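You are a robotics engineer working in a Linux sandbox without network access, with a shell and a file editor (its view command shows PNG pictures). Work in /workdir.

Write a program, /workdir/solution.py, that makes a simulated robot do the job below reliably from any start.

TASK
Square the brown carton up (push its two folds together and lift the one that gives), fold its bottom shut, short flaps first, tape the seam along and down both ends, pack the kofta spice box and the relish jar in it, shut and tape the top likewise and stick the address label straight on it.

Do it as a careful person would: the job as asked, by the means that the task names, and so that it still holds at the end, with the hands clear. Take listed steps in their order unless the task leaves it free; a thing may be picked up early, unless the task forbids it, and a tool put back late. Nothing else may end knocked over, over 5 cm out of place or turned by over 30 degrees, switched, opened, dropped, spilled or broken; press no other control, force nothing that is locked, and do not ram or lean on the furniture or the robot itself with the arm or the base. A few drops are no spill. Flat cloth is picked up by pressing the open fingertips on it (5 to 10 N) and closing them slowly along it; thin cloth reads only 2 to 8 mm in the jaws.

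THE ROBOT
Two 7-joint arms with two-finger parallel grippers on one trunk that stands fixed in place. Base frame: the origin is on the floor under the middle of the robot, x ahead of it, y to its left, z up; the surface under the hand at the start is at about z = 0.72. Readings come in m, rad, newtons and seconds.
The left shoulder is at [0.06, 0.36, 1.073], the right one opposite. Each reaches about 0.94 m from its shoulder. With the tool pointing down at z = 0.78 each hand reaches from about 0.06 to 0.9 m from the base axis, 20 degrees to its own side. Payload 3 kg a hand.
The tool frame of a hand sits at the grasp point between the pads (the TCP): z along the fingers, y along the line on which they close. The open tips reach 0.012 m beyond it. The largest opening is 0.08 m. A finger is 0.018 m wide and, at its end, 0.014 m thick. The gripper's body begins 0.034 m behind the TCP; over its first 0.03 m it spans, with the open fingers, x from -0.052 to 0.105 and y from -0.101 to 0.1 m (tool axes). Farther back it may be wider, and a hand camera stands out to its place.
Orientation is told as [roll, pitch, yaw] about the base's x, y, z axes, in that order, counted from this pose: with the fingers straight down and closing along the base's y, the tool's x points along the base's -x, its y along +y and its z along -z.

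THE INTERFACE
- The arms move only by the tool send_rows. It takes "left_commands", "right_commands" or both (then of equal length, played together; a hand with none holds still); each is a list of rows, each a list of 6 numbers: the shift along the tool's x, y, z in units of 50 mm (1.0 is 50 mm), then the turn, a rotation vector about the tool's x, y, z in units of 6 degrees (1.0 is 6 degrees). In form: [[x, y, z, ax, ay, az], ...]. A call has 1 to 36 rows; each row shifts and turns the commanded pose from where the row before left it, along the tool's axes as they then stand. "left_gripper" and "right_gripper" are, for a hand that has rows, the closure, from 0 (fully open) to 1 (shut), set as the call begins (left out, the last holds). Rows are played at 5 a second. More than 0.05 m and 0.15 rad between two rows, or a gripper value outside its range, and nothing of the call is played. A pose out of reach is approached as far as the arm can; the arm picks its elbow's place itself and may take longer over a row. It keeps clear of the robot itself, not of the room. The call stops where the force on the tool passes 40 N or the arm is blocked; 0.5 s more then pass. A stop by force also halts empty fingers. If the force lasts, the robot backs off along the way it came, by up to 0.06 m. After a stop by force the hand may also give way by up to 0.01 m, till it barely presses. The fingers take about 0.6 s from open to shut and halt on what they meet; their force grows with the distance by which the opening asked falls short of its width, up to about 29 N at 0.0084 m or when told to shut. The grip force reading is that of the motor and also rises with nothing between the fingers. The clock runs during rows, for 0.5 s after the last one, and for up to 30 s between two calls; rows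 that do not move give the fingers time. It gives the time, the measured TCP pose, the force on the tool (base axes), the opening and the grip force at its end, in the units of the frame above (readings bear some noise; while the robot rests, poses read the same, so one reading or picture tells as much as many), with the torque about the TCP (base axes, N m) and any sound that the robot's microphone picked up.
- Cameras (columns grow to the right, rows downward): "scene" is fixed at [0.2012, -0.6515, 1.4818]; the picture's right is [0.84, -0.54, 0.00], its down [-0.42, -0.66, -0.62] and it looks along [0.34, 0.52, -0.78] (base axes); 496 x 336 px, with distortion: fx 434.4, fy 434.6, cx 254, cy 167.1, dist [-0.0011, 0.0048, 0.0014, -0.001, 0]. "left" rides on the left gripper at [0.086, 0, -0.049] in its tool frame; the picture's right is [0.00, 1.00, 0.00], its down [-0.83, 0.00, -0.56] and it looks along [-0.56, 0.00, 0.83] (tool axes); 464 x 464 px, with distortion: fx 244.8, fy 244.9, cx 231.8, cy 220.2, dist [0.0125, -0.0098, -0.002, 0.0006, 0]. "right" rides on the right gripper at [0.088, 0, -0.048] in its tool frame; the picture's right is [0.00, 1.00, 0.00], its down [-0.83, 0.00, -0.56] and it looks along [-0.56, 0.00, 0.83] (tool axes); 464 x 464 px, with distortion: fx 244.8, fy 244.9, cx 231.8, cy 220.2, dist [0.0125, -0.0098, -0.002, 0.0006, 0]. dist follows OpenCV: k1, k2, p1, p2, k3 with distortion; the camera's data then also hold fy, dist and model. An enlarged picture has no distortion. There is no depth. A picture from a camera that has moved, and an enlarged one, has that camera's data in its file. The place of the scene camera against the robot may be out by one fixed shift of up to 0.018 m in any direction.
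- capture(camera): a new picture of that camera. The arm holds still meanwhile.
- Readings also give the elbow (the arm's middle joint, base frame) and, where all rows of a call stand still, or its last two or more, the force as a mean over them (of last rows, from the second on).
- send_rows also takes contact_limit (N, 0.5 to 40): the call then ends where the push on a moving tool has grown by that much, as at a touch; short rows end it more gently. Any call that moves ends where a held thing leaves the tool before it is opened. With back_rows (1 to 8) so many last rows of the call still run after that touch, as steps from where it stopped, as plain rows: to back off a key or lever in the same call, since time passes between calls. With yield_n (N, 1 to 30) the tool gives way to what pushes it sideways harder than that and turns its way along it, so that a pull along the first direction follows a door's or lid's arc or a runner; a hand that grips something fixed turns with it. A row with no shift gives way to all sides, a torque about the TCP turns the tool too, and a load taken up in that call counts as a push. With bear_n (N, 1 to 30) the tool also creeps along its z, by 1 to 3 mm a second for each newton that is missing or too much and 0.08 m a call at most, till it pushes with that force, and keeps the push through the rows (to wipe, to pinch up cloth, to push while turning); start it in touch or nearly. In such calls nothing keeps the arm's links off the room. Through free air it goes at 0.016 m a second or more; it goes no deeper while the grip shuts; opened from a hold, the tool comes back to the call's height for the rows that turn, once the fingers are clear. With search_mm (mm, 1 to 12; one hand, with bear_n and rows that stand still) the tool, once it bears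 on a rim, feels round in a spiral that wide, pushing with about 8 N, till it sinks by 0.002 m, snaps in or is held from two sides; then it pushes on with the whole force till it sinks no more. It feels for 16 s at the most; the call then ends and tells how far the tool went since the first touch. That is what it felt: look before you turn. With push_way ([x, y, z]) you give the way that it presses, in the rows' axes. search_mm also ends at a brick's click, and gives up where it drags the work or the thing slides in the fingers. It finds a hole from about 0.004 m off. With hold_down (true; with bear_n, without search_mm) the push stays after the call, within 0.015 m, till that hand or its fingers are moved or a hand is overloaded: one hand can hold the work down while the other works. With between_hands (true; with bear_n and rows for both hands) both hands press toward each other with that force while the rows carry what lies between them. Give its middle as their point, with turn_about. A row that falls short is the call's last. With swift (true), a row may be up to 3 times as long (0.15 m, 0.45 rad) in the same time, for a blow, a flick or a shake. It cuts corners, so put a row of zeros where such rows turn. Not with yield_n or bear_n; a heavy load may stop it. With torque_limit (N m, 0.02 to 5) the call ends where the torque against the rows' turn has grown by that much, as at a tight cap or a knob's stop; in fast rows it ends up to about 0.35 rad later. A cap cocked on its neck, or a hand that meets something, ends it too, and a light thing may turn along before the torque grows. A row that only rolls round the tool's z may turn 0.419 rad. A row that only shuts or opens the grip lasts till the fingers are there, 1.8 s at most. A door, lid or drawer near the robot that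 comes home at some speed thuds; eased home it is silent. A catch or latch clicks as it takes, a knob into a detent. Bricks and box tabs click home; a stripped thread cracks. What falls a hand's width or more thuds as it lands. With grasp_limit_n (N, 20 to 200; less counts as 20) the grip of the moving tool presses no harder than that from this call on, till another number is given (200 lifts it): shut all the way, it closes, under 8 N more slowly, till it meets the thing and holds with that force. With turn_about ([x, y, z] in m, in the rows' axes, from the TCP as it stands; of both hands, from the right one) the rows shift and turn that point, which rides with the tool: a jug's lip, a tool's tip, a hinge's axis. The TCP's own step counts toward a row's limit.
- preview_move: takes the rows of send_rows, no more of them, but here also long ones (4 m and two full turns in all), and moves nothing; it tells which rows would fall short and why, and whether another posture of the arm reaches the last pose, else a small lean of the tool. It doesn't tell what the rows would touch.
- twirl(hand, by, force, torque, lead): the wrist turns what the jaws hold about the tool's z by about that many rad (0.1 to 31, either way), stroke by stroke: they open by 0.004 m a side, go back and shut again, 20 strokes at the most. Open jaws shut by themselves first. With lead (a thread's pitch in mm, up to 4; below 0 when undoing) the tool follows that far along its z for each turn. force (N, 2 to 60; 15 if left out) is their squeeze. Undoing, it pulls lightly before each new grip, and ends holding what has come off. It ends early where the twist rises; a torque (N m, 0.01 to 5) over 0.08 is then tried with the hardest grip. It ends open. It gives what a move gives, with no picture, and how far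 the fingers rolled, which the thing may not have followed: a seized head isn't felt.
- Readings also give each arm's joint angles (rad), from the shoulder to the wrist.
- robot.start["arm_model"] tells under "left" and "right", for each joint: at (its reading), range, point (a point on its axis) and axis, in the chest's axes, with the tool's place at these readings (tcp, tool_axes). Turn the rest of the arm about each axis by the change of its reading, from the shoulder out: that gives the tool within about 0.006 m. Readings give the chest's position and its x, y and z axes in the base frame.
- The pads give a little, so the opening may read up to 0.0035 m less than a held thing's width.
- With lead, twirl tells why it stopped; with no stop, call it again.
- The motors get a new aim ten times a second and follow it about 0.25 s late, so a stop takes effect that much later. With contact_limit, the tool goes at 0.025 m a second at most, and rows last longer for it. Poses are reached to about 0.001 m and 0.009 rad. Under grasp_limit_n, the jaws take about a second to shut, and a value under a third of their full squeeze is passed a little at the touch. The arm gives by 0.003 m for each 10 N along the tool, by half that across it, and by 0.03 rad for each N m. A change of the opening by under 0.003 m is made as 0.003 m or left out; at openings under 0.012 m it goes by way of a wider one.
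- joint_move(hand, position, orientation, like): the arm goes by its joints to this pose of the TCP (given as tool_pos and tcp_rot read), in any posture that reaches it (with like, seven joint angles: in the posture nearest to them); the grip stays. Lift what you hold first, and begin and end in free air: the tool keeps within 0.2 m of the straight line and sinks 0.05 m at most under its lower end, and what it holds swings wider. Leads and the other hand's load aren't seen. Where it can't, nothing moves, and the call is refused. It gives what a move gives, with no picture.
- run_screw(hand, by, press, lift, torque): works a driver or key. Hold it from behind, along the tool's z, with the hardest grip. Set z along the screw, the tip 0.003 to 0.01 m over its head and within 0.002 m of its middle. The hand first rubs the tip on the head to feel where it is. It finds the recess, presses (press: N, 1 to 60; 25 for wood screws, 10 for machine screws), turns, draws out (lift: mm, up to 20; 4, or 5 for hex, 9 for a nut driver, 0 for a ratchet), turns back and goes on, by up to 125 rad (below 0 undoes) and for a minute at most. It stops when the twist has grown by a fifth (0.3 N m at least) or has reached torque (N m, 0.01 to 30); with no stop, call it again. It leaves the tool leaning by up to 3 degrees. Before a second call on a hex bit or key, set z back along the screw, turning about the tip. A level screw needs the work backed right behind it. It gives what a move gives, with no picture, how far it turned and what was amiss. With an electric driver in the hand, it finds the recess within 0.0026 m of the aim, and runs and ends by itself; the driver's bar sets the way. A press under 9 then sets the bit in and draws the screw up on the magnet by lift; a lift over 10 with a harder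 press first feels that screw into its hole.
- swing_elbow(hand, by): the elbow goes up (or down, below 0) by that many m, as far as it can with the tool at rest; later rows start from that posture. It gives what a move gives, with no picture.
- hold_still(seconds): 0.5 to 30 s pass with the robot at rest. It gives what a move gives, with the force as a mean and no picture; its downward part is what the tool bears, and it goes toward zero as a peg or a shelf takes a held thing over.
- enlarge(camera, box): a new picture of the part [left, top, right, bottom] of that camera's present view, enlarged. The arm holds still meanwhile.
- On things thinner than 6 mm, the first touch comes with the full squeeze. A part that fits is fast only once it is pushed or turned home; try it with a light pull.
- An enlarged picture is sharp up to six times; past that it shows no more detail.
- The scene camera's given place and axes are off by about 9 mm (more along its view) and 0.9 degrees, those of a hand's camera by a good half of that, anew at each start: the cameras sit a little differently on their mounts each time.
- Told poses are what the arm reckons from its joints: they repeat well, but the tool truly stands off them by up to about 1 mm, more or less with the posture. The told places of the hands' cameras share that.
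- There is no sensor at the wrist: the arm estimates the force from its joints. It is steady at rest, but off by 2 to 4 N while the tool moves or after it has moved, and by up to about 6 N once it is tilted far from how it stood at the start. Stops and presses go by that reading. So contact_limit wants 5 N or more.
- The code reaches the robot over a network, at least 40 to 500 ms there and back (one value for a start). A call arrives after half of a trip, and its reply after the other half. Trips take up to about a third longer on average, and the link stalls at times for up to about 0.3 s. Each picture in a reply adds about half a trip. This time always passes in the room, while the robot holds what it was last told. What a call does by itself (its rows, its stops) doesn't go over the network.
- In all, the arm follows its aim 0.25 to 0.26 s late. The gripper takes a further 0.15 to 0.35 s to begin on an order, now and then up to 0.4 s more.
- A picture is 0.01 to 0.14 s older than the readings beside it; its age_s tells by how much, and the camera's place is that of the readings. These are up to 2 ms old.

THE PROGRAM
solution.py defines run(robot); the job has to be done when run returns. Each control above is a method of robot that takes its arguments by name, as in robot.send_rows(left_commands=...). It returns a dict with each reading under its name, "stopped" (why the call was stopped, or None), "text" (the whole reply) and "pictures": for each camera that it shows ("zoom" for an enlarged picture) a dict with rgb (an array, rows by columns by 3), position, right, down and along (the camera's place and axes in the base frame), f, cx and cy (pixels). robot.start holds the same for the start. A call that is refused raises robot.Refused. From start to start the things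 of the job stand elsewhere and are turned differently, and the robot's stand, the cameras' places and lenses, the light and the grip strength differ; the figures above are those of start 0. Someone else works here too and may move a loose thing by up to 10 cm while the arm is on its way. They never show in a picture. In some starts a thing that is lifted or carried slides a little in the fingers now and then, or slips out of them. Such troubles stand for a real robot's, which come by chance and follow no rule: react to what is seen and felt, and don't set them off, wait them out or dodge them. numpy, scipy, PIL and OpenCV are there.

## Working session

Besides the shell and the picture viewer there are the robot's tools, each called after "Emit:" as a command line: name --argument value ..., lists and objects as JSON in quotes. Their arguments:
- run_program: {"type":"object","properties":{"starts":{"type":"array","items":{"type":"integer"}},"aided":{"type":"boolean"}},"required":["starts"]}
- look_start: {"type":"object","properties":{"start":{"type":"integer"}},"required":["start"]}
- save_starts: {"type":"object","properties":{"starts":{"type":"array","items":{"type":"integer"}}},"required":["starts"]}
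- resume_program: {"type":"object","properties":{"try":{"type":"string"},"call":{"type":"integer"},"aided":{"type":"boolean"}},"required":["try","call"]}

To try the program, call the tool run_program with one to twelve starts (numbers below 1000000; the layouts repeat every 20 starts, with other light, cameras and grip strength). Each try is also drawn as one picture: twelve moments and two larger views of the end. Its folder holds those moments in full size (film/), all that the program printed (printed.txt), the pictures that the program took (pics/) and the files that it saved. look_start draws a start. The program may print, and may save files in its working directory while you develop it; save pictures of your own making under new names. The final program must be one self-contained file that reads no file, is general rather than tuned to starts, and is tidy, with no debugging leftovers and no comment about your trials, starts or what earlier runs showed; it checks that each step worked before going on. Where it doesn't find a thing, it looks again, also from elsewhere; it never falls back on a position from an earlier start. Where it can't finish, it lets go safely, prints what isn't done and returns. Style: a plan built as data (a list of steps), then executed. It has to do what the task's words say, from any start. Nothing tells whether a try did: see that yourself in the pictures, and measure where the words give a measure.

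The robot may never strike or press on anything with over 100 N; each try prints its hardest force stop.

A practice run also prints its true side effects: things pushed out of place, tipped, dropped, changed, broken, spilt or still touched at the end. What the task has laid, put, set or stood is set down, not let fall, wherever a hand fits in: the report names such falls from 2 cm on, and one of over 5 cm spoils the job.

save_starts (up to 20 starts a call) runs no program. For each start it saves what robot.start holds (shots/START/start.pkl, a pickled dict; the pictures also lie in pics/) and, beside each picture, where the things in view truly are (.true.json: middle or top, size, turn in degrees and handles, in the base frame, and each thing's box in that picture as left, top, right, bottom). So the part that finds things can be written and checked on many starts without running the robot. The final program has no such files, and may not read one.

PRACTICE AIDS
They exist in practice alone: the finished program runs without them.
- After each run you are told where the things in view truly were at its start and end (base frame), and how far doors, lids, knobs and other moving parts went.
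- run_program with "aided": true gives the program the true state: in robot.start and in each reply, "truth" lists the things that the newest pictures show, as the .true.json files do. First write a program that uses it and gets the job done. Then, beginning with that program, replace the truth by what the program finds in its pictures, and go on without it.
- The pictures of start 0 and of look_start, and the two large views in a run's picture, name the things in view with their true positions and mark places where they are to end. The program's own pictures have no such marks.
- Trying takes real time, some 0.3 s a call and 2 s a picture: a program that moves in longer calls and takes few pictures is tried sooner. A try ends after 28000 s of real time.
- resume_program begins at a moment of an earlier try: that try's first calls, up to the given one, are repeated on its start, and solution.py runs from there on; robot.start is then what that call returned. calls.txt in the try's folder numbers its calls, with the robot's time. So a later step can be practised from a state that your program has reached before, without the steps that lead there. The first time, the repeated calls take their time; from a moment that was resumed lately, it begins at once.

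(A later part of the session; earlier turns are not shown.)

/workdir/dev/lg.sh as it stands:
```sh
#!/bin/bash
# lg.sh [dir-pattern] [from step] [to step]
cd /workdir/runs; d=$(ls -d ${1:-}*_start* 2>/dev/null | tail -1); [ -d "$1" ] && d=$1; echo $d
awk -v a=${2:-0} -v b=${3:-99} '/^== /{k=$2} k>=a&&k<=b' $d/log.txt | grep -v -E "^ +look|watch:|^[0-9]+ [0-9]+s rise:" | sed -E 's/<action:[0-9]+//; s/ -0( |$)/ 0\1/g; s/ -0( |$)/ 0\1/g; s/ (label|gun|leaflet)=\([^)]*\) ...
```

Emit:
run_program --starts '[60,61,62,63,65,67,68,71,74,76]' --aided true

```text
start 60: the program ran to its end; ended at 898 s after 399 calls; force stops 1, the hardest at 40 N; side effects: none; picture: runs/098_start60/film.png
truly, at the start (base frame, m): brown carton middle [0.537, -0.162, 0.722], turned -117.0 degrees; kofta spice box middle [0.514, 0.195, 0.74], turned -170.0 degrees; brown carton inside top [0.497, -0.141, 0.798], turned -117.0 degrees; relish jar middle [0.473, 0.052, 0.752], turned 154.0 degrees; address label middle [0.633, 0.122, 0.795], turned -118.0 degrees; brown carton front top flap middle [0.616, -0.202, 0.722], turned to 0.0 degrees (shut 90.0, open 0.0); brown carton left top flap middle [0.628, -0.169, 0.728], turned to 0.0 degrees (shut 90.0, open 0.0); brown carton back top flap middle [0.547, -0.336, 0.731], turned to 0.0 degrees (shut 90.0, open 0.0); brown carton left wall middle [0.553, -0.13, 0.728], turned to 2.0 degrees (shut 90.0, open 0.0); label feeder middle [0.656, 0.11, 0.757], turned -118.0 degrees; brown carton back wall middle [0.468, -0.295, 0.731], turned to 178.0 degrees (shut 90.0, open 0.0); brown carton right top flap middle [0.528, -0.365, 0.724], turned to -0.0 degrees (shut 90.0, open 0.0); brown carton right wall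 middle [0.452, -0.326, 0.724], turned to 2.0 degrees (shut 90.0, open 0.0); brown carton left bottom flap middle [0.477, -0.092, 0.728], turned to 0.0 degrees (shut 90.0, open 0.0); brown carton front bottom flap middle [0.458, -0.121, 0.722], turned to 0.0 degrees (shut 90.0, open 0.0); brown carton back bottom flap middle [0.389, -0.254, 0.731], turned to 0.0 degrees (shut 90.0, open 0.0)
truly, at the end (base frame, m): brown carton middle [0.49, -0.123, 0.773], turned 20.0 degrees; address label middle [0.492, -0.168, 0.825], turned -71.0 degrees; brown carton front top flap middle [0.503, -0.159, 0.823], turned to 90.1 degrees (shut 90.0, open 0.0); brown carton back top flap middle [0.533, -0.23, 0.823], turned to 90.0 degrees (shut 90.0, open 0.0); brown carton left top flap middle [0.448, -0.218, 0.819], turned to 89.8 degrees (shut 90.0, open 0.0); brown carton back wall middle [0.546, -0.266, 0.772], turned to 91.9 degrees (shut 90.0, open 0.0); brown carton left wall middle [0.413, -0.232, 0.772], turned to 88.1 degrees (shut 90.0, open 0.0); brown carton right top flap middle [0.588, -0.171, 0.819], turned to 89.8 degrees (shut 90.0, open 0.0); brown carton right wall middle [0.623, -0.157, 0.772], turned to 88.1 degrees (shut 90.0, open 0.0); red tape gun middle [0.566, -0.651, 0.749], turned 37.0 degrees; label feeder middle [0.656, 0.11, 0.757], turned -118.0 degrees
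truly, parts that move: brown carton front top flap turns from 90 (shut) to 0 (open) degrees: 0 at the start, -98.9 to 90.3 on the way, 90.1 at the end; brown carton left top flap turns from 90 (shut) to 0 (open) degrees: 0 at the start, -0.4 to 120.6 on the way, 89.8 at the end; brown carton back top flap turns from 90 (shut) to 0 (open) degrees: 0 at the start, -99.5 to 90.3 on the way, 90 at the end; brown carton left wall turns from 90 (shut) to 0 (open) degrees: 2 at the start, 2 to 135 on the way, 88.1 at the end; brown carton back wall turns from 90 (shut) to 0 (open) degrees: 178 at the start, 45 to 178 on the way, 91.9 at the end; brown carton right top flap turns from 90 (shut) to 0 (open) degrees: -0 at the start, -0 to 122.1 on the way, 89.8 at the end; brown carton right wall turns from 90 (shut) to 0 (open) degrees: 2 at the start, 2 to 135 on the way, 88.1 at the end; brown carton left bottom flap turns from 90 (shut) to 0 (open) degrees: 0 at the start, 0 to 113.3 on the way, 89.7 at the end
The carton is packed, taped and labelled.

start 61: the program ran to its end; ended at 960 s after 431 calls; force stops 1, the hardest at 40 N; side effects: none; picture: runs/098_start61/film.png
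truly, at the start (base frame, m): brown carton middle [0.55, -0.175, 0.722], turned -90.0 degrees; kofta spice box middle [0.508, 0.16, 0.74], turned 68.0 degrees; brown carton inside top [0.505, -0.175, 0.798], turned -90.0 degrees; relish jar middle [0.414, 0.169, 0.752], turned 52.0 degrees; address label middle [0.645, 0.08, 0.795], turned -90.0 degrees; brown carton left wall middle [0.55, -0.14, 0.728], turned to 2.0 degrees (shut 90.0, open 0.0); brown carton left bottom flap middle [0.465, -0.14, 0.728], turned to 0.0 degrees (shut 90.0, open 0.0); brown carton front bottom flap middle [0.461, -0.175, 0.722], turned to 0.0 degrees (shut 90.0, open 0.0); brown carton back wall middle [0.55, -0.325, 0.731], turned to 178.0 degrees (shut 90.0, open 0.0); brown carton back bottom flap middle [0.461, -0.325, 0.731], turned to 0.0 degrees (shut 90.0, open 0.0); brown carton left top flap middle [0.635, -0.14, 0.728], turned to 0.0 degrees (shut 90.0, open 0.0); brown carton front top flap middle [0.639, -0.175, 0.722], turned to 0.0 degrees (shut 90.0, open 0.0); label feeder middle [0.671, 0.08, 0.757], turned -90.0 degrees; brown carton right wall middle [0.55, -0.36, 0.724], turned to 2.0 degrees (shut 90.0, open 0.0); brown carton back top flap middle [0.639, -0.325, 0.731], turned to 0.0 degrees (shut 90.0, open 0.0); brown carton right bottom flap middle [0.465, -0.36, 0.724], turned to -0.0 degrees (shut 90.0, open 0.0)
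truly, at the end (base frame, m): brown carton middle [0.494, -0.122, 0.773], turned 20.0 degrees; address label middle [0.5, -0.164, 0.825], turned -69.0 degrees; brown carton front top flap middle [0.507, -0.158, 0.823], turned to 90.1 degrees (shut 90.0, open 0.0); brown carton back top flap middle [0.538, -0.228, 0.823], turned to 90.0 degrees (shut 90.0, open 0.0); brown carton left top flap middle [0.453, -0.217, 0.819], turned to 89.8 degrees (shut 90.0, open 0.0); brown carton back wall middle [0.551, -0.264, 0.772], turned to 91.9 degrees (shut 90.0, open 0.0); brown carton left wall middle [0.417, -0.232, 0.772], turned to 88.1 degrees (shut 90.0, open 0.0); brown carton right top flap middle [0.592, -0.169, 0.819], turned to 89.8 degrees (shut 90.0, open 0.0); brown carton right wall middle [0.627, -0.155, 0.772], turned to 88.1 degrees (shut 90.0, open 0.0); red tape gun middle [0.515, -0.608, 0.749], turned 12.0 degrees; label feeder middle [0.671, 0.08, 0.757], turned -90.0 degrees
truly, parts that move: brown carton left wall turns from 90 (shut) to 0 (open) degrees: 2 at the start, 2 to 135 on the way, 88.1 at the end; brown carton left bottom flap turns from 90 (shut) to 0 (open) degrees: 0 at the start, 0 to 111.9 on the way, 89.7 at the end; brown carton front bottom flap turns from 90 (shut) to 0 (open) degrees: 0 at the start, -2.4 to 90.1 on the way, 89.9 at the end; brown carton back wall turns from 90 (shut) to 0 (open) degrees: 178 at the start, 45 to 178 on the way, 91.9 at the end; brown carton back bottom flap turns from 90 (shut) to 0 (open) degrees: 0 at the start, -18.2 to 90.4 on the way, 90 at the end; brown carton left top flap turns from 90 (shut) to 0 (open) degrees: 0 at the start, -0.3 to 118.9 on the way, 89.8 at the end; brown carton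 front top flap turns from 90 (shut) to 0 (open) degrees: 0 at the start, -98.6 to 90.3 on the way, 90.1 at the end; brown carton right wall turns from 90 (shut) to 0 (open) degrees: 2 at the start, 2 to 135 on the way, 88.1 at the end
Trouble on trying to make room: the box is not where it was
The carton is packed, taped and labelled.

start 62: the program ran to its end; ended at 1040 s after 421 calls; force stops 0; side effects: none; picture: runs/098_start62/film.png
truly, at the start (base frame, m): brown carton middle [0.513, -0.157, 0.722], turned -107.0 degrees; kofta spice box middle [0.416, 0.185, 0.74], turned -137.0 degrees; brown carton inside top [0.47, -0.145, 0.798], turned -107.0 degrees; relish jar middle [0.461, 0.05, 0.752], turned -33.0 degrees; address label middle [0.609, 0.102, 0.795], turned -112.0 degrees; brown carton back wall middle [0.47, -0.301, 0.731], turned to 178.0 degrees (shut 90.0, open 0.0); brown carton right wall middle [0.46, -0.335, 0.724], turned to 2.0 degrees (shut 90.0, open 0.0); brown carton back bottom flap middle [0.385, -0.276, 0.731], turned to 0.0 degrees (shut 90.0, open 0.0); brown carton back top flap middle [0.555, -0.326, 0.731], turned to 0.0 degrees (shut 90.0, open 0.0); brown carton front bottom flap middle [0.428, -0.132, 0.722], turned to 0.0 degrees (shut 90.0, open 0.0); brown carton front top flap middle [0.598, -0.183, 0.722], turned to 0.0 degrees (shut 90.0, open 0.0); brown carton left wall middle [0.523, -0.124, 0.728], turned to 2.0 degrees (shut 90.0, open 0.0); red tape gun middle [0.529, -0.511, 0.749], turned 12.0 degrees; brown carton left bottom flap middle [0.442, -0.1, 0.728], turned to 0.0 degrees (shut 90.0, open 0.0); brown carton left top flap middle [0.604, -0.148, 0.728], turned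 to 0.0 degrees (shut 90.0, open 0.0); label feeder middle [0.634, 0.093, 0.757], turned -112.0 degrees
truly, at the end (base frame, m): brown carton middle [0.471, -0.085, 0.773], turned 26.0 degrees; address label middle [0.48, -0.13, 0.825], turned -63.0 degrees; brown carton front top flap middle [0.488, -0.119, 0.823], turned to 90.1 degrees (shut 90.0, open 0.0); brown carton left top flap middle [0.441, -0.185, 0.819], turned to 89.8 degrees (shut 90.0, open 0.0); brown carton back top flap middle [0.526, -0.187, 0.823], turned to 90.0 degrees (shut 90.0, open 0.0); brown carton back wall middle [0.543, -0.221, 0.772], turned to 91.6 degrees (shut 90.0, open 0.0); brown carton left wall middle [0.407, -0.203, 0.772], turned to 88.4 degrees (shut 90.0, open 0.0); brown carton right top flap middle [0.574, -0.121, 0.819], turned to 89.8 degrees (shut 90.0, open 0.0); brown carton right wall middle [0.607, -0.104, 0.772], turned to 88.4 degrees (shut 90.0, open 0.0); red tape gun middle [0.527, -0.511, 0.749], turned 13.0 degrees; label feeder middle [0.634, 0.092, 0.757], turned -112.0 degrees
truly, parts that move: brown carton back wall turns from 90 (shut) to 0 (open) degrees: 178 at the start, 45 to 178 on the way, 91.6 at the end; brown carton right wall turns from 90 (shut) to 0 (open) degrees: 2 at the start, 2 to 135 on the way, 88.4 at the end; brown carton back bottom flap turns from 90 (shut) to 0 (open) degrees: 0 at the start, -18 to 90.5 on the way, 90 at the end; brown carton back top flap turns from 90 (shut) to 0 (open) degrees: 0 at the start, -98 to 90.6 on the way, 90 at the end; brown carton front bottom flap turns from 90 (shut) to 0 (open) degrees: 0 at the start, -2.4 to 90.3 on the way, 89.9 at the end; brown carton front top flap turns from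 90 (shut) to 0 (open) degrees: 0 at the start, -98.6 to 90.3 on the way, 90.1 at the end; brown carton left wall turns from 90 (shut) to 0 (open) degrees: 2 at the start, 2 to 135 on the way, 88.4 at the end; brown carton left bottom flap turns from 90 (shut) to 0 (open) degrees: 0 at the start, 0 to 113.1 on the way, 89.7 at the end
The carton is packed, taped and labelled.

start 63: the program ran to its end; ended at 966 s after 451 calls; force stops 0; side effects: none; picture: runs/098_start63/film.png
truly, at the start (base frame, m): brown carton middle [0.559, -0.137, 0.722], turned -120.0 degrees; kofta spice box middle [0.331, 0.099, 0.74], turned -86.0 degrees; brown carton inside top [0.521, -0.114, 0.798], turned -120.0 degrees; relish jar middle [0.464, 0.093, 0.752], turned 174.0 degrees; address label middle [0.595, 0.13, 0.795], turned -90.0 degrees; brown carton back wall middle [0.484, -0.266, 0.731], turned to 178.0 degrees (shut 90.0, open 0.0); brown carton back top flap middle [0.56, -0.311, 0.731], turned to 0.0 degrees (shut 90.0, open 0.0); brown carton right wall middle [0.466, -0.297, 0.724], turned to 2.0 degrees (shut 90.0, open 0.0); brown carton right top flap middle [0.539, -0.339, 0.724], turned to -0.0 degrees (shut 90.0, open 0.0); brown carton back bottom flap middle [0.407, -0.221, 0.731], turned to 0.0 degrees (shut 90.0, open 0.0); brown carton right bottom flap middle [0.393, -0.254, 0.724], turned to -0.0 degrees (shut 90.0, open 0.0); brown carton front top flap middle [0.636, -0.181, 0.722], turned to 0.0 degrees (shut 90.0, open 0.0); brown carton left wall middle [0.577, -0.106, 0.728], turned to 2.0 degrees (shut 90.0, open 0.0); brown carton left top flap middle [0.65, -0.149, 0.728], turned to 0.0 degrees (shut 90.0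, open 0.0); brown carton front bottom flap middle [0.483, -0.092, 0.722], turned to 0.0 degrees (shut 90.0, open 0.0); label feeder middle [0.621, 0.13, 0.757], turned -90.0 degrees
truly, at the end (base frame, m): brown carton middle [0.484, -0.121, 0.773], turned 20.0 degrees; address label middle [0.487, -0.165, 0.825], turned -69.0 degrees; brown carton front top flap middle [0.497, -0.157, 0.823], turned to 90.1 degrees (shut 90.0, open 0.0); brown carton back top flap middle [0.527, -0.228, 0.823], turned to 90.0 degrees (shut 90.0, open 0.0); brown carton left top flap middle [0.442, -0.216, 0.819], turned to 89.8 degrees (shut 90.0, open 0.0); brown carton back wall middle [0.54, -0.263, 0.772], turned to 91.8 degrees (shut 90.0, open 0.0); brown carton left wall middle [0.407, -0.23, 0.772], turned to 88.2 degrees (shut 90.0, open 0.0); brown carton right top flap middle [0.582, -0.168, 0.819], turned to 89.8 degrees (shut 90.0, open 0.0); red tape gun middle [0.467, -0.556, 0.749], turned 12.0 degrees; brown carton right wall middle [0.617, -0.154, 0.772], turned to 88.2 degrees (shut 90.0, open 0.0); label feeder middle [0.621, 0.13, 0.757], turned -90.0 degrees
truly, parts that move: brown carton back wall turns from 90 (shut) to 0 (open) degrees: 178 at the start, 45 to 178 on the way, 91.8 at the end; brown carton back top flap turns from 90 (shut) to 0 (open) degrees: 0 at the start, -98.7 to 90.3 on the way, 90 at the end; brown carton right wall turns from 90 (shut) to 0 (open) degrees: 2 at the start, 2 to 135 on the way, 88.2 at the end; brown carton right top flap turns from 90 (shut) to 0 (open) degrees: -0 at the start, -0.1 to 119.7 on the way, 89.8 at the end; brown carton back bottom flap turns from 90 (shut) to 0 (open) degrees: 0 at the start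, -15.2 to 90.3 on the way, 90 at the end; brown carton right bottom flap turns from 90 (shut) to 0 (open) degrees: -0 at the start, -0 to 114.6 on the way, 89.7 at the end; brown carton front top flap turns from 90 (shut) to 0 (open) degrees: 0 at the start, -99.7 to 90.3 on the way, 90.1 at the end; brown carton left wall turns from 90 (shut) to 0 (open) degrees: 2 at the start, 2 to 135 on the way, 88.2 at the end
Trouble on trying to tape the top: the tape doesn't lie as it should
The carton is packed, taped and labelled.

start 65: the program ran to its end; ended at 1029 s after 416 calls; force stops 0; side effects: none; picture: runs/098_start65/film.png
truly, at the start (base frame, m): brown carton middle [0.518, -0.052, 0.722], turned -110.0 degrees; kofta spice box middle [0.519, 0.266, 0.74], turned -146.0 degrees; brown carton inside top [0.476, -0.037, 0.798], turned -110.0 degrees; relish jar middle [0.537, 0.155, 0.752], turned 51.0 degrees; address label middle [0.677, 0.128, 0.795], turned -95.0 degrees; brown carton back top flap middle [0.55, -0.224, 0.731], turned to 0.0 degrees (shut 90.0, open 0.0); brown carton front top flap middle [0.602, -0.083, 0.722], turned to 0.0 degrees (shut 90.0, open 0.0); brown carton left top flap middle [0.61, -0.048, 0.728], turned to 0.0 degrees (shut 90.0, open 0.0); brown carton right top flap middle [0.535, -0.255, 0.724], turned to -0.0 degrees (shut 90.0, open 0.0); brown carton back wall middle [0.467, -0.193, 0.731], turned to 178.0 degrees (shut 90.0, open 0.0); label feeder middle [0.702, 0.126, 0.757], turned -95.0 degrees; brown carton left wall middle [0.53, -0.019, 0.728], turned to 2.0 degrees (shut 90.0, open 0.0); brown carton right wall middle [0.455, -0.226, 0.724], turned to 2.0 degrees (shut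 90.0, open 0.0); leaflet middle [0.893, -0.073, 0.853], turned -89.0 degrees; brown carton back bottom flap middle [0.383, -0.163, 0.731], turned to 0.0 degrees (shut 90.0, open 0.0); brown carton front bottom flap middle [0.435, -0.022, 0.722], turned to 0.0 degrees (shut 90.0, open 0.0)
truly, at the end (base frame, m): brown carton middle [0.502, -0.051, 0.773], turned 29.0 degrees; address label middle [0.517, -0.093, 0.825], turned -60.0 degrees; brown carton front top flap middle [0.521, -0.084, 0.823], turned to 90.1 degrees (shut 90.0, open 0.0); brown carton left top flap middle [0.477, -0.152, 0.819], turned to 89.8 degrees (shut 90.0, open 0.0); brown carton back top flap middle [0.562, -0.149, 0.823], turned to 90.0 degrees (shut 90.0, open 0.0); brown carton left wall middle [0.444, -0.172, 0.772], turned to 88.5 degrees (shut 90.0, open 0.0); brown carton back wall middle [0.58, -0.183, 0.772], turned to 91.5 degrees (shut 90.0, open 0.0); brown carton right top flap middle [0.606, -0.081, 0.819], turned to 89.8 degrees (shut 90.0, open 0.0); brown carton right wall middle [0.639, -0.062, 0.772], turned to 88.5 degrees (shut 90.0, open 0.0); red tape gun middle [0.588, -0.466, 0.749], turned 6.0 degrees; label feeder middle [0.702, 0.126, 0.757], turned -95.0 degrees
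truly, parts that move: brown carton back top flap turns from 90 (shut) to 0 (open) degrees: 0 at the start, -99.5 to 90.3 on the way, 90 at the end; brown carton front top flap turns from 90 (shut) to 0 (open) degrees: 0 at the start, -98.6 to 90.3 on the way, 90.1 at the end; brown carton left top flap turns from 90 (shut) to 0 (open) degrees: 0 at the start, 0 to 120 on the way, 89.8 at the end; brown carton right top flap turns from 90 (shut) to 0 (open) degrees: -0 at the start, -0 to 120.1 on the way, 89.8 at the end; brown carton back wall turns from 90 (shut) to 0 (open) degrees: 178 at the start, 45 to 178 on the way, 91.5 at the end; brown carton left wall turns from 90 (shut) to 0 (open) degrees: 2 at the start, 2 to 135 on the way, 88.5 at the end; brown carton right wall turns from 90 (shut) to 0 (open) degrees: 2 at the start, 2 to 135 on the way, 88.5 at the end; brown carton back bottom flap turns from 90 (shut) to 0 (open) degrees: 0 at the start, -16.5 to 90.3 on the way, 90 at the end
The carton is packed, taped and labelled.

start 67: the program ran to its end; ended at 240 s after 123 calls; force stops 1, the hardest at 40 N; side effects: none; picture: runs/098_start67/film.png
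truly, at the start (base frame, m): brown carton middle [0.489, -0.215, 0.722], turned -86.0 degrees; kofta spice box middle [0.405, 0.08, 0.74], turned 60.0 degrees; brown carton inside top [0.444, -0.219, 0.798], turned -86.0 degrees; relish jar middle [0.4, -0.021, 0.752], turned 126.0 degrees; address label middle [0.587, -0.024, 0.795], turned -91.0 degrees; brown carton back wall middle [0.5, -0.365, 0.731], turned to 178.0 degrees (shut 90.0, open 0.0); brown carton back top flap middle [0.588, -0.358, 0.731], turned to 0.0 degrees (shut 90.0, open 0.0); brown carton back bottom flap middle [0.411, -0.371, 0.731], turned to 0.0 degrees (shut 90.0, open 0.0); brown carton right top flap middle [0.587, -0.394, 0.724], turned to -0.0 degrees (shut 90.0, open 0.0); brown carton right bottom flap middle [0.418, -0.406, 0.724], turned to -0.0 degrees (shut 90.0, open 0.0); red tape gun middle [0.477, -0.559, 0.749], turned 11.0 degrees; brown carton front top flap middle [0.577, -0.209, 0.722], turned to 0.0 degrees (shut 90.0, open 0.0); brown carton left wall middle [0.486, -0.18, 0.728], turned to 2.0 degrees (shut 90.0, open 0.0); brown carton front bottom flap middle [0.4, -0.222, 0.722], turned to 0.0 degrees (shut 90.0, open 0.0); brown carton left top flap middle [0.571, -0.174, 0.728], turned to 0.0 degrees (shut 90.0, open 0.0); brown carton left bottom flap middle [0.402, -0.186, 0.728], turned to 0.0 degrees (shut 90.0, open 0.0)
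truly, at the end (base frame, m): brown carton middle [0.42, -0.169, 0.722], turned -87.0 degrees; kofta spice box middle [0.403, 0.123, 0.74], turned 100.0 degrees; relish jar middle [0.55, 0.149, 0.752], turned 126.0 degrees; address label middle [0.587, -0.024, 0.795], turned -92.0 degrees; brown carton back bottom flap middle [0.332, -0.198, 0.874], turned to 0.0 degrees (shut 90.0, open 0.0); brown carton back wall middle [0.421, -0.193, 0.874], turned to 99.1 degrees (shut 90.0, open 0.0); brown carton back top flap middle [0.509, -0.188, 0.88], turned to -9.2 degrees (shut 90.0, open 0.0); brown carton left bottom flap middle [0.33, -0.074, 0.798], turned to 0.0 degrees (shut 90.0, open 0.0); brown carton right bottom flap middle [0.342, -0.298, 0.797], turned to -0.0 degrees (shut 90.0, open 0.0); brown carton right wall middle [0.427, -0.293, 0.797], turned to 80.9 degrees (shut 90.0, open 0.0); brown carton left wall middle [0.414, -0.07, 0.798], turned to 80.9 degrees (shut 90.0, open 0.0); brown carton right top flap middle [0.511, -0.288, 0.797], turned to -0.0 degrees (shut 90.0, open 0.0); brown carton left top flap middle [0.498, -0.074, 0.797], turned to 14.1 degrees (shut 90.0, open 0.0); brown carton front bottom flap middle [0.331, -0.174, 0.723], turned to 1.3 degrees (shut 90.0, open 0.0); red tape gun middle [0.477, -0.559, 0.749], turned 11.0 degrees
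truly, parts that move: brown carton back wall turns from 90 (shut) to 0 (open) degrees: 178 at the start, 45 to 178 on the way, 99.1 at the end; brown carton back top flap turns from 90 (shut) to 0 (open) degrees: 0 at the start, -25.1 to 0 on the way, -9.2 at the end; brown carton back bottom flap turns from 90 (shut) to 0 (open) degrees: 0 at the start, 0 to 0 on the way, 0 at the end; brown carton right top flap turns from 90 (shut) to 0 (open) degrees: -0 at the start, -0 to -0 on the way, -0 at the end; brown carton right bottom flap turns from 90 (shut) to 0 (open) degrees: -0 at the start, -0 to -0 on the way, -0 at the end; brown carton front top flap turns from 90 (shut) to 0 (open) degrees: 0 at the start, 0 to 0.1 on the way, 0.1 at the end; brown carton left wall turns from 90 (shut) to 0 (open) degrees: 2 at the start, 2 to 135 on the way, 80.9 at the end; brown carton front bottom flap turns from 90 (shut) to 0 (open) degrees: 0 at the start, 0 to 1.4 on the way, 1.3 at the end
Trouble on trying to make room: stopped in row 8 (left hand): the held thing left the tool; the commanded pose
Trouble on trying to stand it bottom up: left hand out of reach, approached as far as the arm can: row 7 (row 
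Trouble on trying to stand it bottom up: left hand out of reach, approached as far as the arm can: row 7 (row 
Trouble on trying to stand it bottom up: left hand out of reach, approached as far as the arm can: row 7 (row 
Stopped, as it doesn't work. Not done: stand it bottom up; true its corners; fold the bottom's short flaps; tu

start 68: the program ran to its end; ended at 941 s after 426 calls; force stops 0; side effects: none; picture: runs/098_start68/film.png
truly, at the start (base frame, m): brown carton middle [0.51, -0.131, 0.722], turned -108.0 degrees; kofta spice box middle [0.389, 0.166, 0.74], turned -67.0 degrees; brown carton inside top [0.468, -0.117, 0.798], turned -108.0 degrees; relish jar middle [0.53, 0.296, 0.752], turned -72.0 degrees; address label middle [0.543, 0.103, 0.795], turned -83.0 degrees; brown carton back wall middle [0.463, -0.274, 0.731], turned to 178.0 degrees (shut 90.0, open 0.0); brown carton back top flap middle [0.548, -0.301, 0.731], turned to 0.0 degrees (shut 90.0, open 0.0); brown carton right wall middle [0.452, -0.307, 0.724], turned to 2.0 degrees (shut 90.0, open 0.0); brown carton back bottom flap middle [0.379, -0.246, 0.731], turned to 0.0 degrees (shut 90.0, open 0.0); brown carton right top flap middle [0.533, -0.333, 0.724], turned to -0.0 degrees (shut 90.0, open 0.0); brown carton right bottom flap middle [0.372, -0.28, 0.724], turned to -0.0 degrees (shut 90.0, open 0.0); brown carton left wall middle [0.521, -0.098, 0.728], turned to 2.0 degrees (shut 90.0, open 0.0); brown carton front top flap middle [0.594, -0.159, 0.722], turned to 0.0 degrees (shut 90.0, open 0.0); brown carton front bottom flap middle [0.426, -0.103, 0.722], turned to 0.0 degrees (shut 90.0, open 0.0); label feeder middle [0.569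, 0.106, 0.757], turned -83.0 degrees; brown carton left top flap middle [0.602, -0.124, 0.728], turned to 0.0 degrees (shut 90.0, open 0.0)
truly, at the end (base frame, m): brown carton middle [0.467, -0.087, 0.773], turned 30.0 degrees; address label middle [0.479, -0.13, 0.825], turned -59.0 degrees; brown carton front top flap middle [0.486, -0.12, 0.823], turned to 90.1 degrees (shut 90.0, open 0.0); brown carton left top flap middle [0.443, -0.19, 0.819], turned to 89.8 degrees (shut 90.0, open 0.0); brown carton back top flap middle [0.527, -0.186, 0.823], turned to 90.0 degrees (shut 90.0, open 0.0); brown carton left wall middle [0.41, -0.209, 0.772], turned to 89.3 degrees (shut 90.0, open 0.0); brown carton right top flap middle [0.57, -0.116, 0.819], turned to 89.8 degrees (shut 90.0, open 0.0); brown carton back wall middle [0.546, -0.218, 0.772], turned to 90.7 degrees (shut 90.0, open 0.0); red tape gun middle [0.499, -0.5, 0.749], turned 10.0 degrees; brown carton right wall middle [0.603, -0.096, 0.772], turned to 89.3 degrees (shut 90.0, open 0.0); label feeder middle [0.569, 0.106, 0.757], turned -83.0 degrees
truly, parts that move: brown carton back wall turns from 90 (shut) to 0 (open) degrees: 178 at the start, 45 to 178 on the way, 90.7 at the end; brown carton back top flap turns from 90 (shut) to 0 (open) degrees: 0 at the start, -99.4 to 90.7 on the way, 90 at the end; brown carton right wall turns from 90 (shut) to 0 (open) degrees: 2 at the start, 2 to 135 on the way, 89.3 at the end; brown carton back bottom flap turns from 90 (shut) to 0 (open) degrees: 0 at the start, -13.4 to 90.5 on the way, 90 at the end; brown carton right top flap turns from 90 (shut) to 0 (open) degrees: -0 at the start, -0 to 120.7 on the way, 89.8 at the end; brown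 carton right bottom flap turns from 90 (shut) to 0 (open) degrees: -0 at the start, -0 to 118.2 on the way, 89.7 at the end; brown carton left wall turns from 90 (shut) to 0 (open) degrees: 2 at the start, 2 to 135 on the way, 89.3 at the end; brown carton front top flap turns from 90 (shut) to 0 (open) degrees: 0 at the start, -99.7 to 90.3 on the way, 90.1 at the end
Trouble on trying to pack the spice box: stopped in row 8 (right hand): the held thing left the tool; the comm
The carton is packed, taped and labelled.

start 71: the program ran to its end; ended at 980 s after 447 calls; force stops 0; side effects: none; picture: runs/098_start71/film.png
truly, at the start (base frame, m): brown carton middle [0.405, -0.066, 0.722], turned -103.0 degrees; kofta spice box middle [0.323, 0.306, 0.74], turned 113.0 degrees; brown carton inside top [0.361, -0.056, 0.798], turned -103.0 degrees; relish jar middle [0.445, 0.141, 0.752], turned 89.0 degrees; address label middle [0.568, 0.108, 0.795], turned -96.0 degrees; label feeder middle [0.594, 0.106, 0.757], turned -96.0 degrees; brown carton back top flap middle [0.456, -0.233, 0.731], turned to 0.0 degrees (shut 90.0, open 0.0); brown carton right top flap middle [0.444, -0.266, 0.724], turned to -0.0 degrees (shut 90.0, open 0.0); leaflet middle [0.761, -0.238, 0.853], turned -94.0 degrees; brown carton back wall middle [0.37, -0.212, 0.731], turned to 178.0 degrees (shut 90.0, open 0.0); brown carton front top flap middle [0.491, -0.087, 0.722], turned to 0.0 degrees (shut 90.0, open 0.0); brown carton left top flap middle [0.495, -0.052, 0.728], turned to 0.0 degrees (shut 90.0, open 0.0); brown carton right wall middle [0.362, -0.246, 0.724], turned to 2.0 degrees (shut 90.0, open 0.0); brown carton left wall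 middle [0.413, -0.032, 0.728], turned to 2.0 degrees (shut 90.0, open 0.0); brown carton back bottom flap middle [0.283, -0.191, 0.731], turned to 0.0 degrees (shut 90.0, open 0.0); red tape gun middle [0.452, -0.475, 0.749], turned 31.0 degrees
truly, at the end (base frame, m): brown carton middle [0.464, -0.068, 0.773], turned 30.0 degrees; address label middle [0.476, -0.11, 0.825], turned -59.0 degrees; brown carton front top flap middle [0.483, -0.101, 0.823], turned to 90.2 degrees (shut 90.0, open 0.0); brown carton left top flap middle [0.44, -0.171, 0.819], turned to 89.9 degrees (shut 90.0, open 0.0); brown carton back top flap middle [0.524, -0.167, 0.823], turned to 90.0 degrees (shut 90.0, open 0.0); brown carton left wall middle [0.407, -0.19, 0.772], turned to 89.2 degrees (shut 90.0, open 0.0); brown carton right top flap middle [0.567, -0.097, 0.819], turned to 89.9 degrees (shut 90.0, open 0.0); brown carton back wall middle [0.543, -0.2, 0.772], turned to 90.8 degrees (shut 90.0, open 0.0); red tape gun middle [0.453, -0.476, 0.749], turned 31.0 degrees; brown carton right wall middle [0.6, -0.077, 0.772], turned to 89.2 degrees (shut 90.0, open 0.0); label feeder middle [0.594, 0.106, 0.757], turned -96.0 degrees; leaflet middle [0.761, -0.238, 0.853], turned -94.0 degrees
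truly, parts that move: brown carton back top flap turns from 90 (shut) to 0 (open) degrees: 0 at the start, -99.8 to 90.3 on the way, 90 at the end; brown carton right top flap turns from 90 (shut) to 0 (open) degrees: -0 at the start, -0 to 119 on the way, 89.9 at the end; brown carton back wall turns from 90 (shut) to 0 (open) degrees: 178 at the start, 45 to 178 on the way, 90.8 at the end; brown carton front top flap turns from 90 (shut) to 0 (open) degrees: 0 at the start, -98.9 to 90.3 on the way, 90.2 at the end; brown carton left top flap turns from 90 (shut) to 0 (open) degrees: 0 at the start, -0.2 to 114.6 on the way, 89.9 at the end; brown carton right wall turns from 90 (shut) to 0 (open) degrees: 2 at the start, 2 to 135 on the way, 89.2 at the end; brown carton left wall turns from 90 (shut) to 0 (open) degrees: 2 at the start, 2 to 135 on the way, 89.2 at the end; brown carton back bottom flap turns from 90 (shut) to 0 (open) degrees: 0 at the start, -17.8 to 90.5 on the way, 90 at the end
Trouble on trying to pack the spice box: the box is not where it was
The carton is packed, taped and labelled.

start 74: the program ran to its end; ended at 909 s after 416 calls; force stops 0; side effects: none; picture: runs/098_start74/film.png
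truly, at the start (base frame, m): brown carton middle [0.612, -0.225, 0.722], turned -87.0 degrees; kofta spice box middle [0.494, 0.128, 0.74], turned -80.0 degrees; brown carton inside top [0.568, -0.227, 0.798], turned -87.0 degrees; relish jar middle [0.45, -0.075, 0.752], turned 142.0 degrees; address label middle [0.708, 0.02, 0.795], turned -109.0 degrees; brown carton back bottom flap middle [0.531, -0.379, 0.731], turned to 0.0 degrees (shut 90.0, open 0.0); brown carton front bottom flap middle [0.524, -0.229, 0.722], turned to 0.0 degrees (shut 90.0, open 0.0); brown carton left bottom flap middle [0.526, -0.194, 0.728], turned to 0.0 degrees (shut 90.0, open 0.0); brown carton right bottom flap middle [0.537, -0.414, 0.724], turned to -0.0 degrees (shut 90.0, open 0.0); brown carton back wall middle [0.62, -0.374, 0.731], turned to 178.0 degrees (shut 90.0, open 0.0); brown carton left wall middle [0.61, -0.19, 0.728], turned to 2.0 degrees (shut 90.0, open 0.0); brown carton right wall middle [0.622, -0.41, 0.724], turned to 2.0 degrees (shut 90.0, open 0.0); label feeder middle [0.732, 0.012, 0.757], turned -109.0 degrees; brown carton back top flap middle [0.709, -0.37, 0.731], turned to 0.0 degrees (shut 90.0, open 0.0); brown carton front top flap middle [0.701, -0.22, 0.722], turned to 0.0 degrees (shut 90.0, open 0.0); brown carton left top flap middle [0.695, -0.185, 0.728], turned to 0.0 degrees (shut 90.0, open 0.0)
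truly, at the end (base frame, m): brown carton middle [0.496, -0.091, 0.773], turned 20.0 degrees; address label middle [0.501, -0.136, 0.825], turned -70.0 degrees; brown carton front top flap middle [0.509, -0.127, 0.823], turned to 90.2 degrees (shut 90.0, open 0.0); brown carton back top flap middle [0.538, -0.199, 0.823], turned to 90.0 degrees (shut 90.0, open 0.0); brown carton left top flap middle [0.454, -0.188, 0.819], turned to 89.9 degrees (shut 90.0, open 0.0); brown carton back wall middle [0.551, -0.234, 0.772], turned to 90.9 degrees (shut 90.0, open 0.0); brown carton left wall middle [0.419, -0.202, 0.772], turned to 89.1 degrees (shut 90.0, open 0.0); brown carton right top flap middle [0.593, -0.137, 0.819], turned to 89.9 degrees (shut 90.0, open 0.0); brown carton right wall middle [0.628, -0.124, 0.772], turned to 89.1 degrees (shut 90.0, open 0.0); label feeder middle [0.732, 0.012, 0.757], turned -109.0 degrees
truly, parts that move: brown carton back bottom flap turns from 90 (shut) to 0 (open) degrees: 0 at the start, -11.6 to 90.5 on the way, 90 at the end; brown carton front bottom flap turns from 90 (shut) to 0 (open) degrees: 0 at the start, -2.3 to 90.3 on the way, 90 at the end; brown carton left bottom flap turns from 90 (shut) to 0 (open) degrees: 0 at the start, 0 to 115.2 on the way, 89.7 at the end; brown carton right bottom flap turns from 90 (shut) to 0 (open) degrees: -0 at the start, -0 to 114.4 on the way, 89.7 at the end; brown carton back wall turns from 90 (shut) to 0 (open) degrees: 178 at the start, 45 to 178 on the way, 90.9 at the end; brown carton left wall turns from 90 (shut) to 0 (open) degrees: 2 at the start, 2 to 135 on the way, 89.1 at the end; brown carton right wall turns from 90 (shut) to 0 (open) degrees: 2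 at the start, 2 to 135 on the way, 89.1 at the end; brown carton back top flap turns from 90 (shut) to 0 (open) degrees: 0 at the start, -99.6 to 90.6 on the way, 90 at the end
The carton is packed, taped and labelled.

start 76: the program ran to its end; ended at 989 s after 426 calls; force stops 0; side effects: none; picture: runs/098_start76/film.png
truly, at the start (base frame, m): brown carton middle [0.588, -0.107, 0.722], turned -78.0 degrees; kofta spice box middle [0.59, 0.289, 0.74], turned -69.0 degrees; brown carton inside top [0.544, -0.116, 0.798], turned -78.0 degrees; relish jar middle [0.594, 0.116, 0.752], turned -63.0 degrees; address label middle [0.805, 0.134, 0.795], turned -84.0 degrees; brown carton back wall middle [0.618, -0.254, 0.731], turned to 178.0 degrees (shut 90.0, open 0.0); brown carton back top flap middle [0.705, -0.236, 0.731], turned to 0.0 degrees (shut 90.0, open 0.0); brown carton right wall middle [0.625, -0.289, 0.724], turned to 2.0 degrees (shut 90.0, open 0.0); brown carton back bottom flap middle [0.531, -0.272, 0.731], turned to 0.0 degrees (shut 90.0, open 0.0); brown carton front top flap middle [0.675, -0.09, 0.722], turned to 0.0 degrees (shut 90.0, open 0.0); brown carton left wall middle [0.581, -0.073, 0.728], turned to 2.0 degrees (shut 90.0, open 0.0); brown carton left top flap middle [0.664, -0.056, 0.728], turned to 0.0 degrees (shut 90.0, open 0.0); brown carton front bottom flap middle [0.501, -0.125, 0.722], turned to 0.0 degrees (shut 90.0, open 0.0); brown carton left bottom flap middle [0.497, -0.09, 0.728], turned to 0.0 degrees (shut 90.0, open 0.0); label feeder middle [0.831, 0.137, 0.757], turned -84.0 degrees; red tape gun middle [0.703, -0.489, 0.749], turned 34.0 degrees
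truly, at the end (base frame, m): brown carton middle [0.552, -0.076, 0.773], turned 15.0 degrees; address label middle [0.553, -0.119, 0.825], turned -75.0 degrees; brown carton back top flap middle [0.585, -0.186, 0.823], turned to 90.0 degrees (shut 90.0, open 0.0); brown carton front top flap middle [0.562, -0.113, 0.823], turned to 90.1 degrees (shut 90.0, open 0.0); brown carton left top flap middle [0.502, -0.168, 0.819], turned to 89.8 degrees (shut 90.0, open 0.0); brown carton back wall middle [0.595, -0.223, 0.772], turned to 91.4 degrees (shut 90.0, open 0.0); brown carton right top flap middle [0.645, -0.131, 0.819], turned to 89.8 degrees (shut 90.0, open 0.0); brown carton left wall middle [0.465, -0.179, 0.772], turned to 88.6 degrees (shut 90.0, open 0.0); brown carton right wall middle [0.681, -0.121, 0.772], turned to 88.6 degrees (shut 90.0, open 0.0); red tape gun middle [0.706, -0.487, 0.749], turned 37.0 degrees
truly, parts that move: brown carton back wall turns from 90 (shut) to 0 (open) degrees: 178 at the start, 45 to 178 on the way, 91.4 at the end; brown carton back top flap turns from 90 (shut) to 0 (open) degrees: 0 at the start, -98.8 to 90.6 on the way, 90 at the end; brown carton right wall turns from 90 (shut) to 0 (open) degrees: 2 at the start, 2 to 135 on the way, 88.6 at the end; brown carton back bottom flap turns from 90 (shut) to 0 (open) degrees: 0 at the start, -13 to 90.3 on the way, 90 at the end; brown carton front top flap turns from 90 (shut) to 0 (open) degrees: 0 at the start, -98.5 to 90.3 on the way, 90.1 at the end; brown carton left wall turns from 90 (shut) to 0 (open) degrees: 2 at the start, 2 to 135 on the way, 88.6 at the end; brown carton left top flap turns from 90 (shut) to 0 (open) degrees: 0 at the start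, 0 to 118.1 on the way, 89.8 at the end; brown carton front bottom flap turns from 90 (shut) to 0 (open) degrees: 0 at the start, -2.2 to 90.3 on the way, 90 at the end
Trouble on trying to turn it upright: left hand out of reach, approached as far as the arm can: row 1 (row 1: 
The carton is packed, taped and labelled.
```

```bash
cd /workdir/dev; python sm.py | cut -c1-220
```

```text
098_start60 last 22 | c 490 -123 773 y20 t90 w88 t 90 90 90 90
     1/29 set_down:1351 STOP the force on the tool passed its limit at 40 
098_start61 last 22 | c 494 -122 773 y20 t90 w88 t 90 90 90 90
     1/29 set_down:1351 STOP the force on the tool passed its limit at 40 
     1/37 take:1329 *box 486 105 740 y69 t0
     1/39 rise:797 *box 470 68 740 y69 t0
     1 rouble('the box is not where it was') 1184
098_start62 last 22 | c 471 -85 773 y26 t90 w88 t 90 90 90 90
     limits  forces 20L27@peel_label:1774
098_start63 last 22 | c 484 -121 773 y20 t90 w88 t 90 90 90 90
     18 rouble("the tape doesn't lie as it should") 47
098_start65 last 22 | c 502 -51 773 y29 t90 w88 t 90 90 90 90
098_start67 last 4 | c 420 -169 722 y-87 t0 w81 b 0 0 1 0 t 14 0 0 -9
     1/42 relocate:1390 STOP the held thing left the tool; the commanded p
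     1 rouble('stopped in row 8 (left hand): the held thing left the tool; the commanded pose is now the 
     1/46 set_down:1351 STOP the force on the tool passed its limit at 40 
     3/73 square_up:1464 *label 587 -24 802 y-91 t0
     3/78 square_up:1470 *label 587 -24 795 y-92 t0
     4/89 stand_up:1481 reach
     4 rouble('left hand out of reach, approached as far as the arm can: row 7 (row 7: the arm would meet
     4/102 stand_up:1481 reach
     4 rouble('left hand out of reach, approached as far as the arm can: row 7 (row 7: the arm would meet
     4/115 stand_up:1481 reach
     4 rouble('left hand out of reach, approached as far as the arm can: row 7 (row 7: the arm would meet
098_start68 last 22 | c 467 -87 773 y30 t90 w89 t 90 90 90 90
     3/34 square_up:1461 *gun 499 -507 749 y8 t0
     12/194 pack:1728 STOP the held thing left the tool; the commanded p
     12/194 pack:1728 thud
     12 rouble('stopped in row 8 (right hand): the held thing left the tool; the commanded pose is now the
098_start71 last 22 | c 464 -68 773 y30 t90 w89 t 90 90 90 90
     12 rouble('the box is not where it was') 1184
098_start74 last 22 | c 496 -91 773 y20 t90 w89 t 90 90 90 90
098_start76 last 22 | c 552 -76 773 y15 t90 w89 t 90 90 90 90
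     10/189 turn_over:1544 reach
     10 rouble('left hand out of reach, approached as far as the arm can: row 1 (row 1: the arm is stretch
```

```bash
cd /workdir/dev; W=260 ./lg.sh 098_start67 2 4 | head -34 | tail -30; grep -m1 "TROUBLE.*reach" ../runs/098_start67/log.txt; grep -m2 "^Trouble on trying to stand" ../runs/098_start67/printed.txt | cut -c1-400; grep -E "^(2[6-9]|30) " ../runs/098_start60/log.txt | cut -c1-250;  grep -E "^(18[6-9]|190) |TROUB" ../runs/098_start76/log.txt | cut -c1-280
```

```text
60 122s slide_flat:1437 |R 494 -290 756 F 0 0 -1 w79.9 e9 | = 
61 124s slide_flat:1438 |R 494 -290 744 F -6 -1 16 w79.9 e9 | = 
62 128s slide_flat:1439 |R 428 -177 744 F 1 -6 14 w79.9 e6 | c 423 -103 722 y-85 t0 w2 b 0 0 0 0 t 0 0 0 0 
64 133s find_carton:1228<slide_flat:1441 |R 385 -174 1007 F 1 -2 -1 w79.9 e-7 | = 
   cpu 1s  carton=(0.423,-0.101,-85)[-2,1,-0] jar=(0.550,0.150,0)[-0,1] box=(0.403,0.124,101)[1,0,1] sh 2 fl 0 0 0 0 | c 422 -103 722 y-85 t0 w2 b 0 0 0 0 t 0 0 0 0
== 3 square the carton up (call 66)
68 139s square_up:1458 |L 413 27 773 F -2 1 1 w56.1 e6 |R 444 -380 780 F 1 0 0 w56.0 e-5 | = 
   drift right -1.0 -1.6 -0.6 0.33
   fit square_up:1459 [  0.4211  -0.1035 -85.6452   2.4476] 0.58
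71 142s square_up:1461 |L 413 27 734 F -1 0 1 w56.1 e6 |R 445 -378 740 F 0 -1 -1 w56.0 e-4 | = 
72 145s square_up:1463 |L 414 18 733 F -5 31 7 w56.3 e5 |R 444 -369 740 F 4 -31 0 w56.0 e-4 | c 423 -100 722 y-86 t0 w2 b 0 0 0 0 t 0 0 0 0 
73 153s square_up:1464 |L 420 -22 743 F -4 23 16 w56.1 e7 |R 441 -305 884 F 1 -14 7 w55.9 e1 j4:0.26 | c 431 -170 722 y-86 t0 w84 b 0 0 0 0 t 0 0 0 0  *label 587 -24 802 y-91 t0
74 154s square_up:1465 |R 442 -304 884 F 1 -15 15 w56.0 e1 j4:0.26 | = 
75 156s square_up:1467 |L 415 -3 738 F 0 1 1 w56.1 e5 | c 431 -170 722 y-86 t0 w85 b 0 0 0 0 t 0 0 0 0 
76 158s square_up:1468 |L 411 47 1037 F 0 0 1 w56.1 e-4 | = 
77 162s square_up:1469 |R 431 -179 843 F 0 -9 15 w55.9 e-1 | c 421 -164 722 y-90 t0 w135 b 0 0 1 0 t 34 0 0 -25 
78 166s square_up:1470 |R 440 -292 885 F 0 0 -1 w56.0 e0 j4:0.26 | c 420 -170 722 y-87 t0 w89 b 0 0 1 0 t 14 0 0 -9  *label 587 -24 795 y-92 t0
79 168s square_up:1471 |R 441 -310 966 F -1 0 -2 w56.0 e3 | c 420 -169 722 y-87 t0 w81 b 0 0 1 0 t 14 0 0 -9 
   drift right 1.8 2.5 -0.6 0.24
   cpu 2s  carton=(0.421,-0.169,-87)[-0,1,-0] jar=(0.550,0.150,0)[-0,1] box=(0.403,0.124,101)[1,0,1] sh 81 fl 0 0 0 0 | c 420 -169 722 y-87 t0 w81 b 0 0 1 0 t 14 0 0 -9
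== 4 stand it bottom up (call 84)
85 176s park:1134 |L 400 250 1080 F 0 0 1 w79.9 e-1 |R 449 -521 1082 F -1 0 -2 w79.9 e7 | = 
86 177s take_posture:814<untwist:1141 |L 400 250 1080 F -1 -1 0 w79.9 e-1 | = 
87 178s take_posture:814<untwist:1141 |R 450 -520 1080 F -1 1 0 w79.9 e-0 | = 
88 183s stand_up:1480 |L 291 -198 997 F -1 0 1 w40.0 e11 |R 161 -760 1080 F 0 0 -1 w79.9 e12 | = 
89 185s stand_up:1481 |L 298 -197 891 F -1 0 0 w40.0 e15 | = left hand out of reach, approached as far as the arm can: row 7 (row 7: the arm would meet the other arm; short by 0.006 m and 0.035 rad)
!! TROUBLE Trouble('left hand out of reach, approached as far as the arm can: row 7 (row 7: the arm would meet the other arm; short by 0.006 m and 0.035 rad)') 772
91 192s park:1134<take_stock:1922 |L 401 248 1080 F 0 0 0 w40.0 e4 |R 450 -521 1080 F 0 -1 -1 w79.9 e0 | = 
92 193s take_posture:814<untwist:1141 |L 400 250 1080 F -1 -1 0 w40.0 e-0 | = 
93 194s take_posture:814<untwist:1141 |R 450 -520 1080 F 0 -1 -2 w79.9 e0 | = 
!! TROUBLE Trouble('left hand out of reach, approached as far as the arm can: row 7 (row 7: the arm would meet the other arm; short by 0.006 m and 0.035 rad)') 772
Trouble on trying to stand it bottom up: left hand out of reach, approached as far as the arm can: row 7 (row 
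Trouble on trying to stand it bottom up: left hand out of reach, approached as far as the arm can: row 7 (row 
26 61s relocate:1389<arrange:1408 |L 474 52 869 F 0 -2 -1 w51.1 e6 | = 
27 65s relocate:1390<arrange:1408 |L 430 330 869 F 0 -3 -0 w51.1 e-1 j4:0.22 | = 
28 66s set_down:1349<relocate:1392 |L 430 330 809 F 0 -0 -1 w51.1 e2 j4:0.23 | = 
29 68s set_down:1351<relocate:1392 |L 431 330 774 F 0 -2 0 w51.1 e2 j4:0.27 | =  STOP stopped in row 1 (left hand): the force on the tool passed its limit at 40 N (the readings
30 70s release:1341<set_down:1352 |L 431 330 774 F 0 -2 2 w72.2 e2 j4:0.27 | = 
189 447s turn_over:1544<action:2066 |L 708 -30 1123 F -2 -1 -0 w47.8 e8 |R 491 -285 1123 F 0 0 1 w48.1 e-3 | = left hand out of reach, approached as far as the arm can: row 1 (row 1: the arm is stretched; short by 0.006 m and 0.105 rad)
!! TROUBLE Trouble('left hand out of reach, approached as far as the arm can: row 1 (row 1: the arm is stretched; short by 0.006 m and 0.105 rad)') 772
190 451s park:1134<take_stock:1922 |L 399 250 1081 F -0 -1 0 w47.8 e-13 |R 448 -520 1079 F 1 2 1 w48.1 e4 | = 
```

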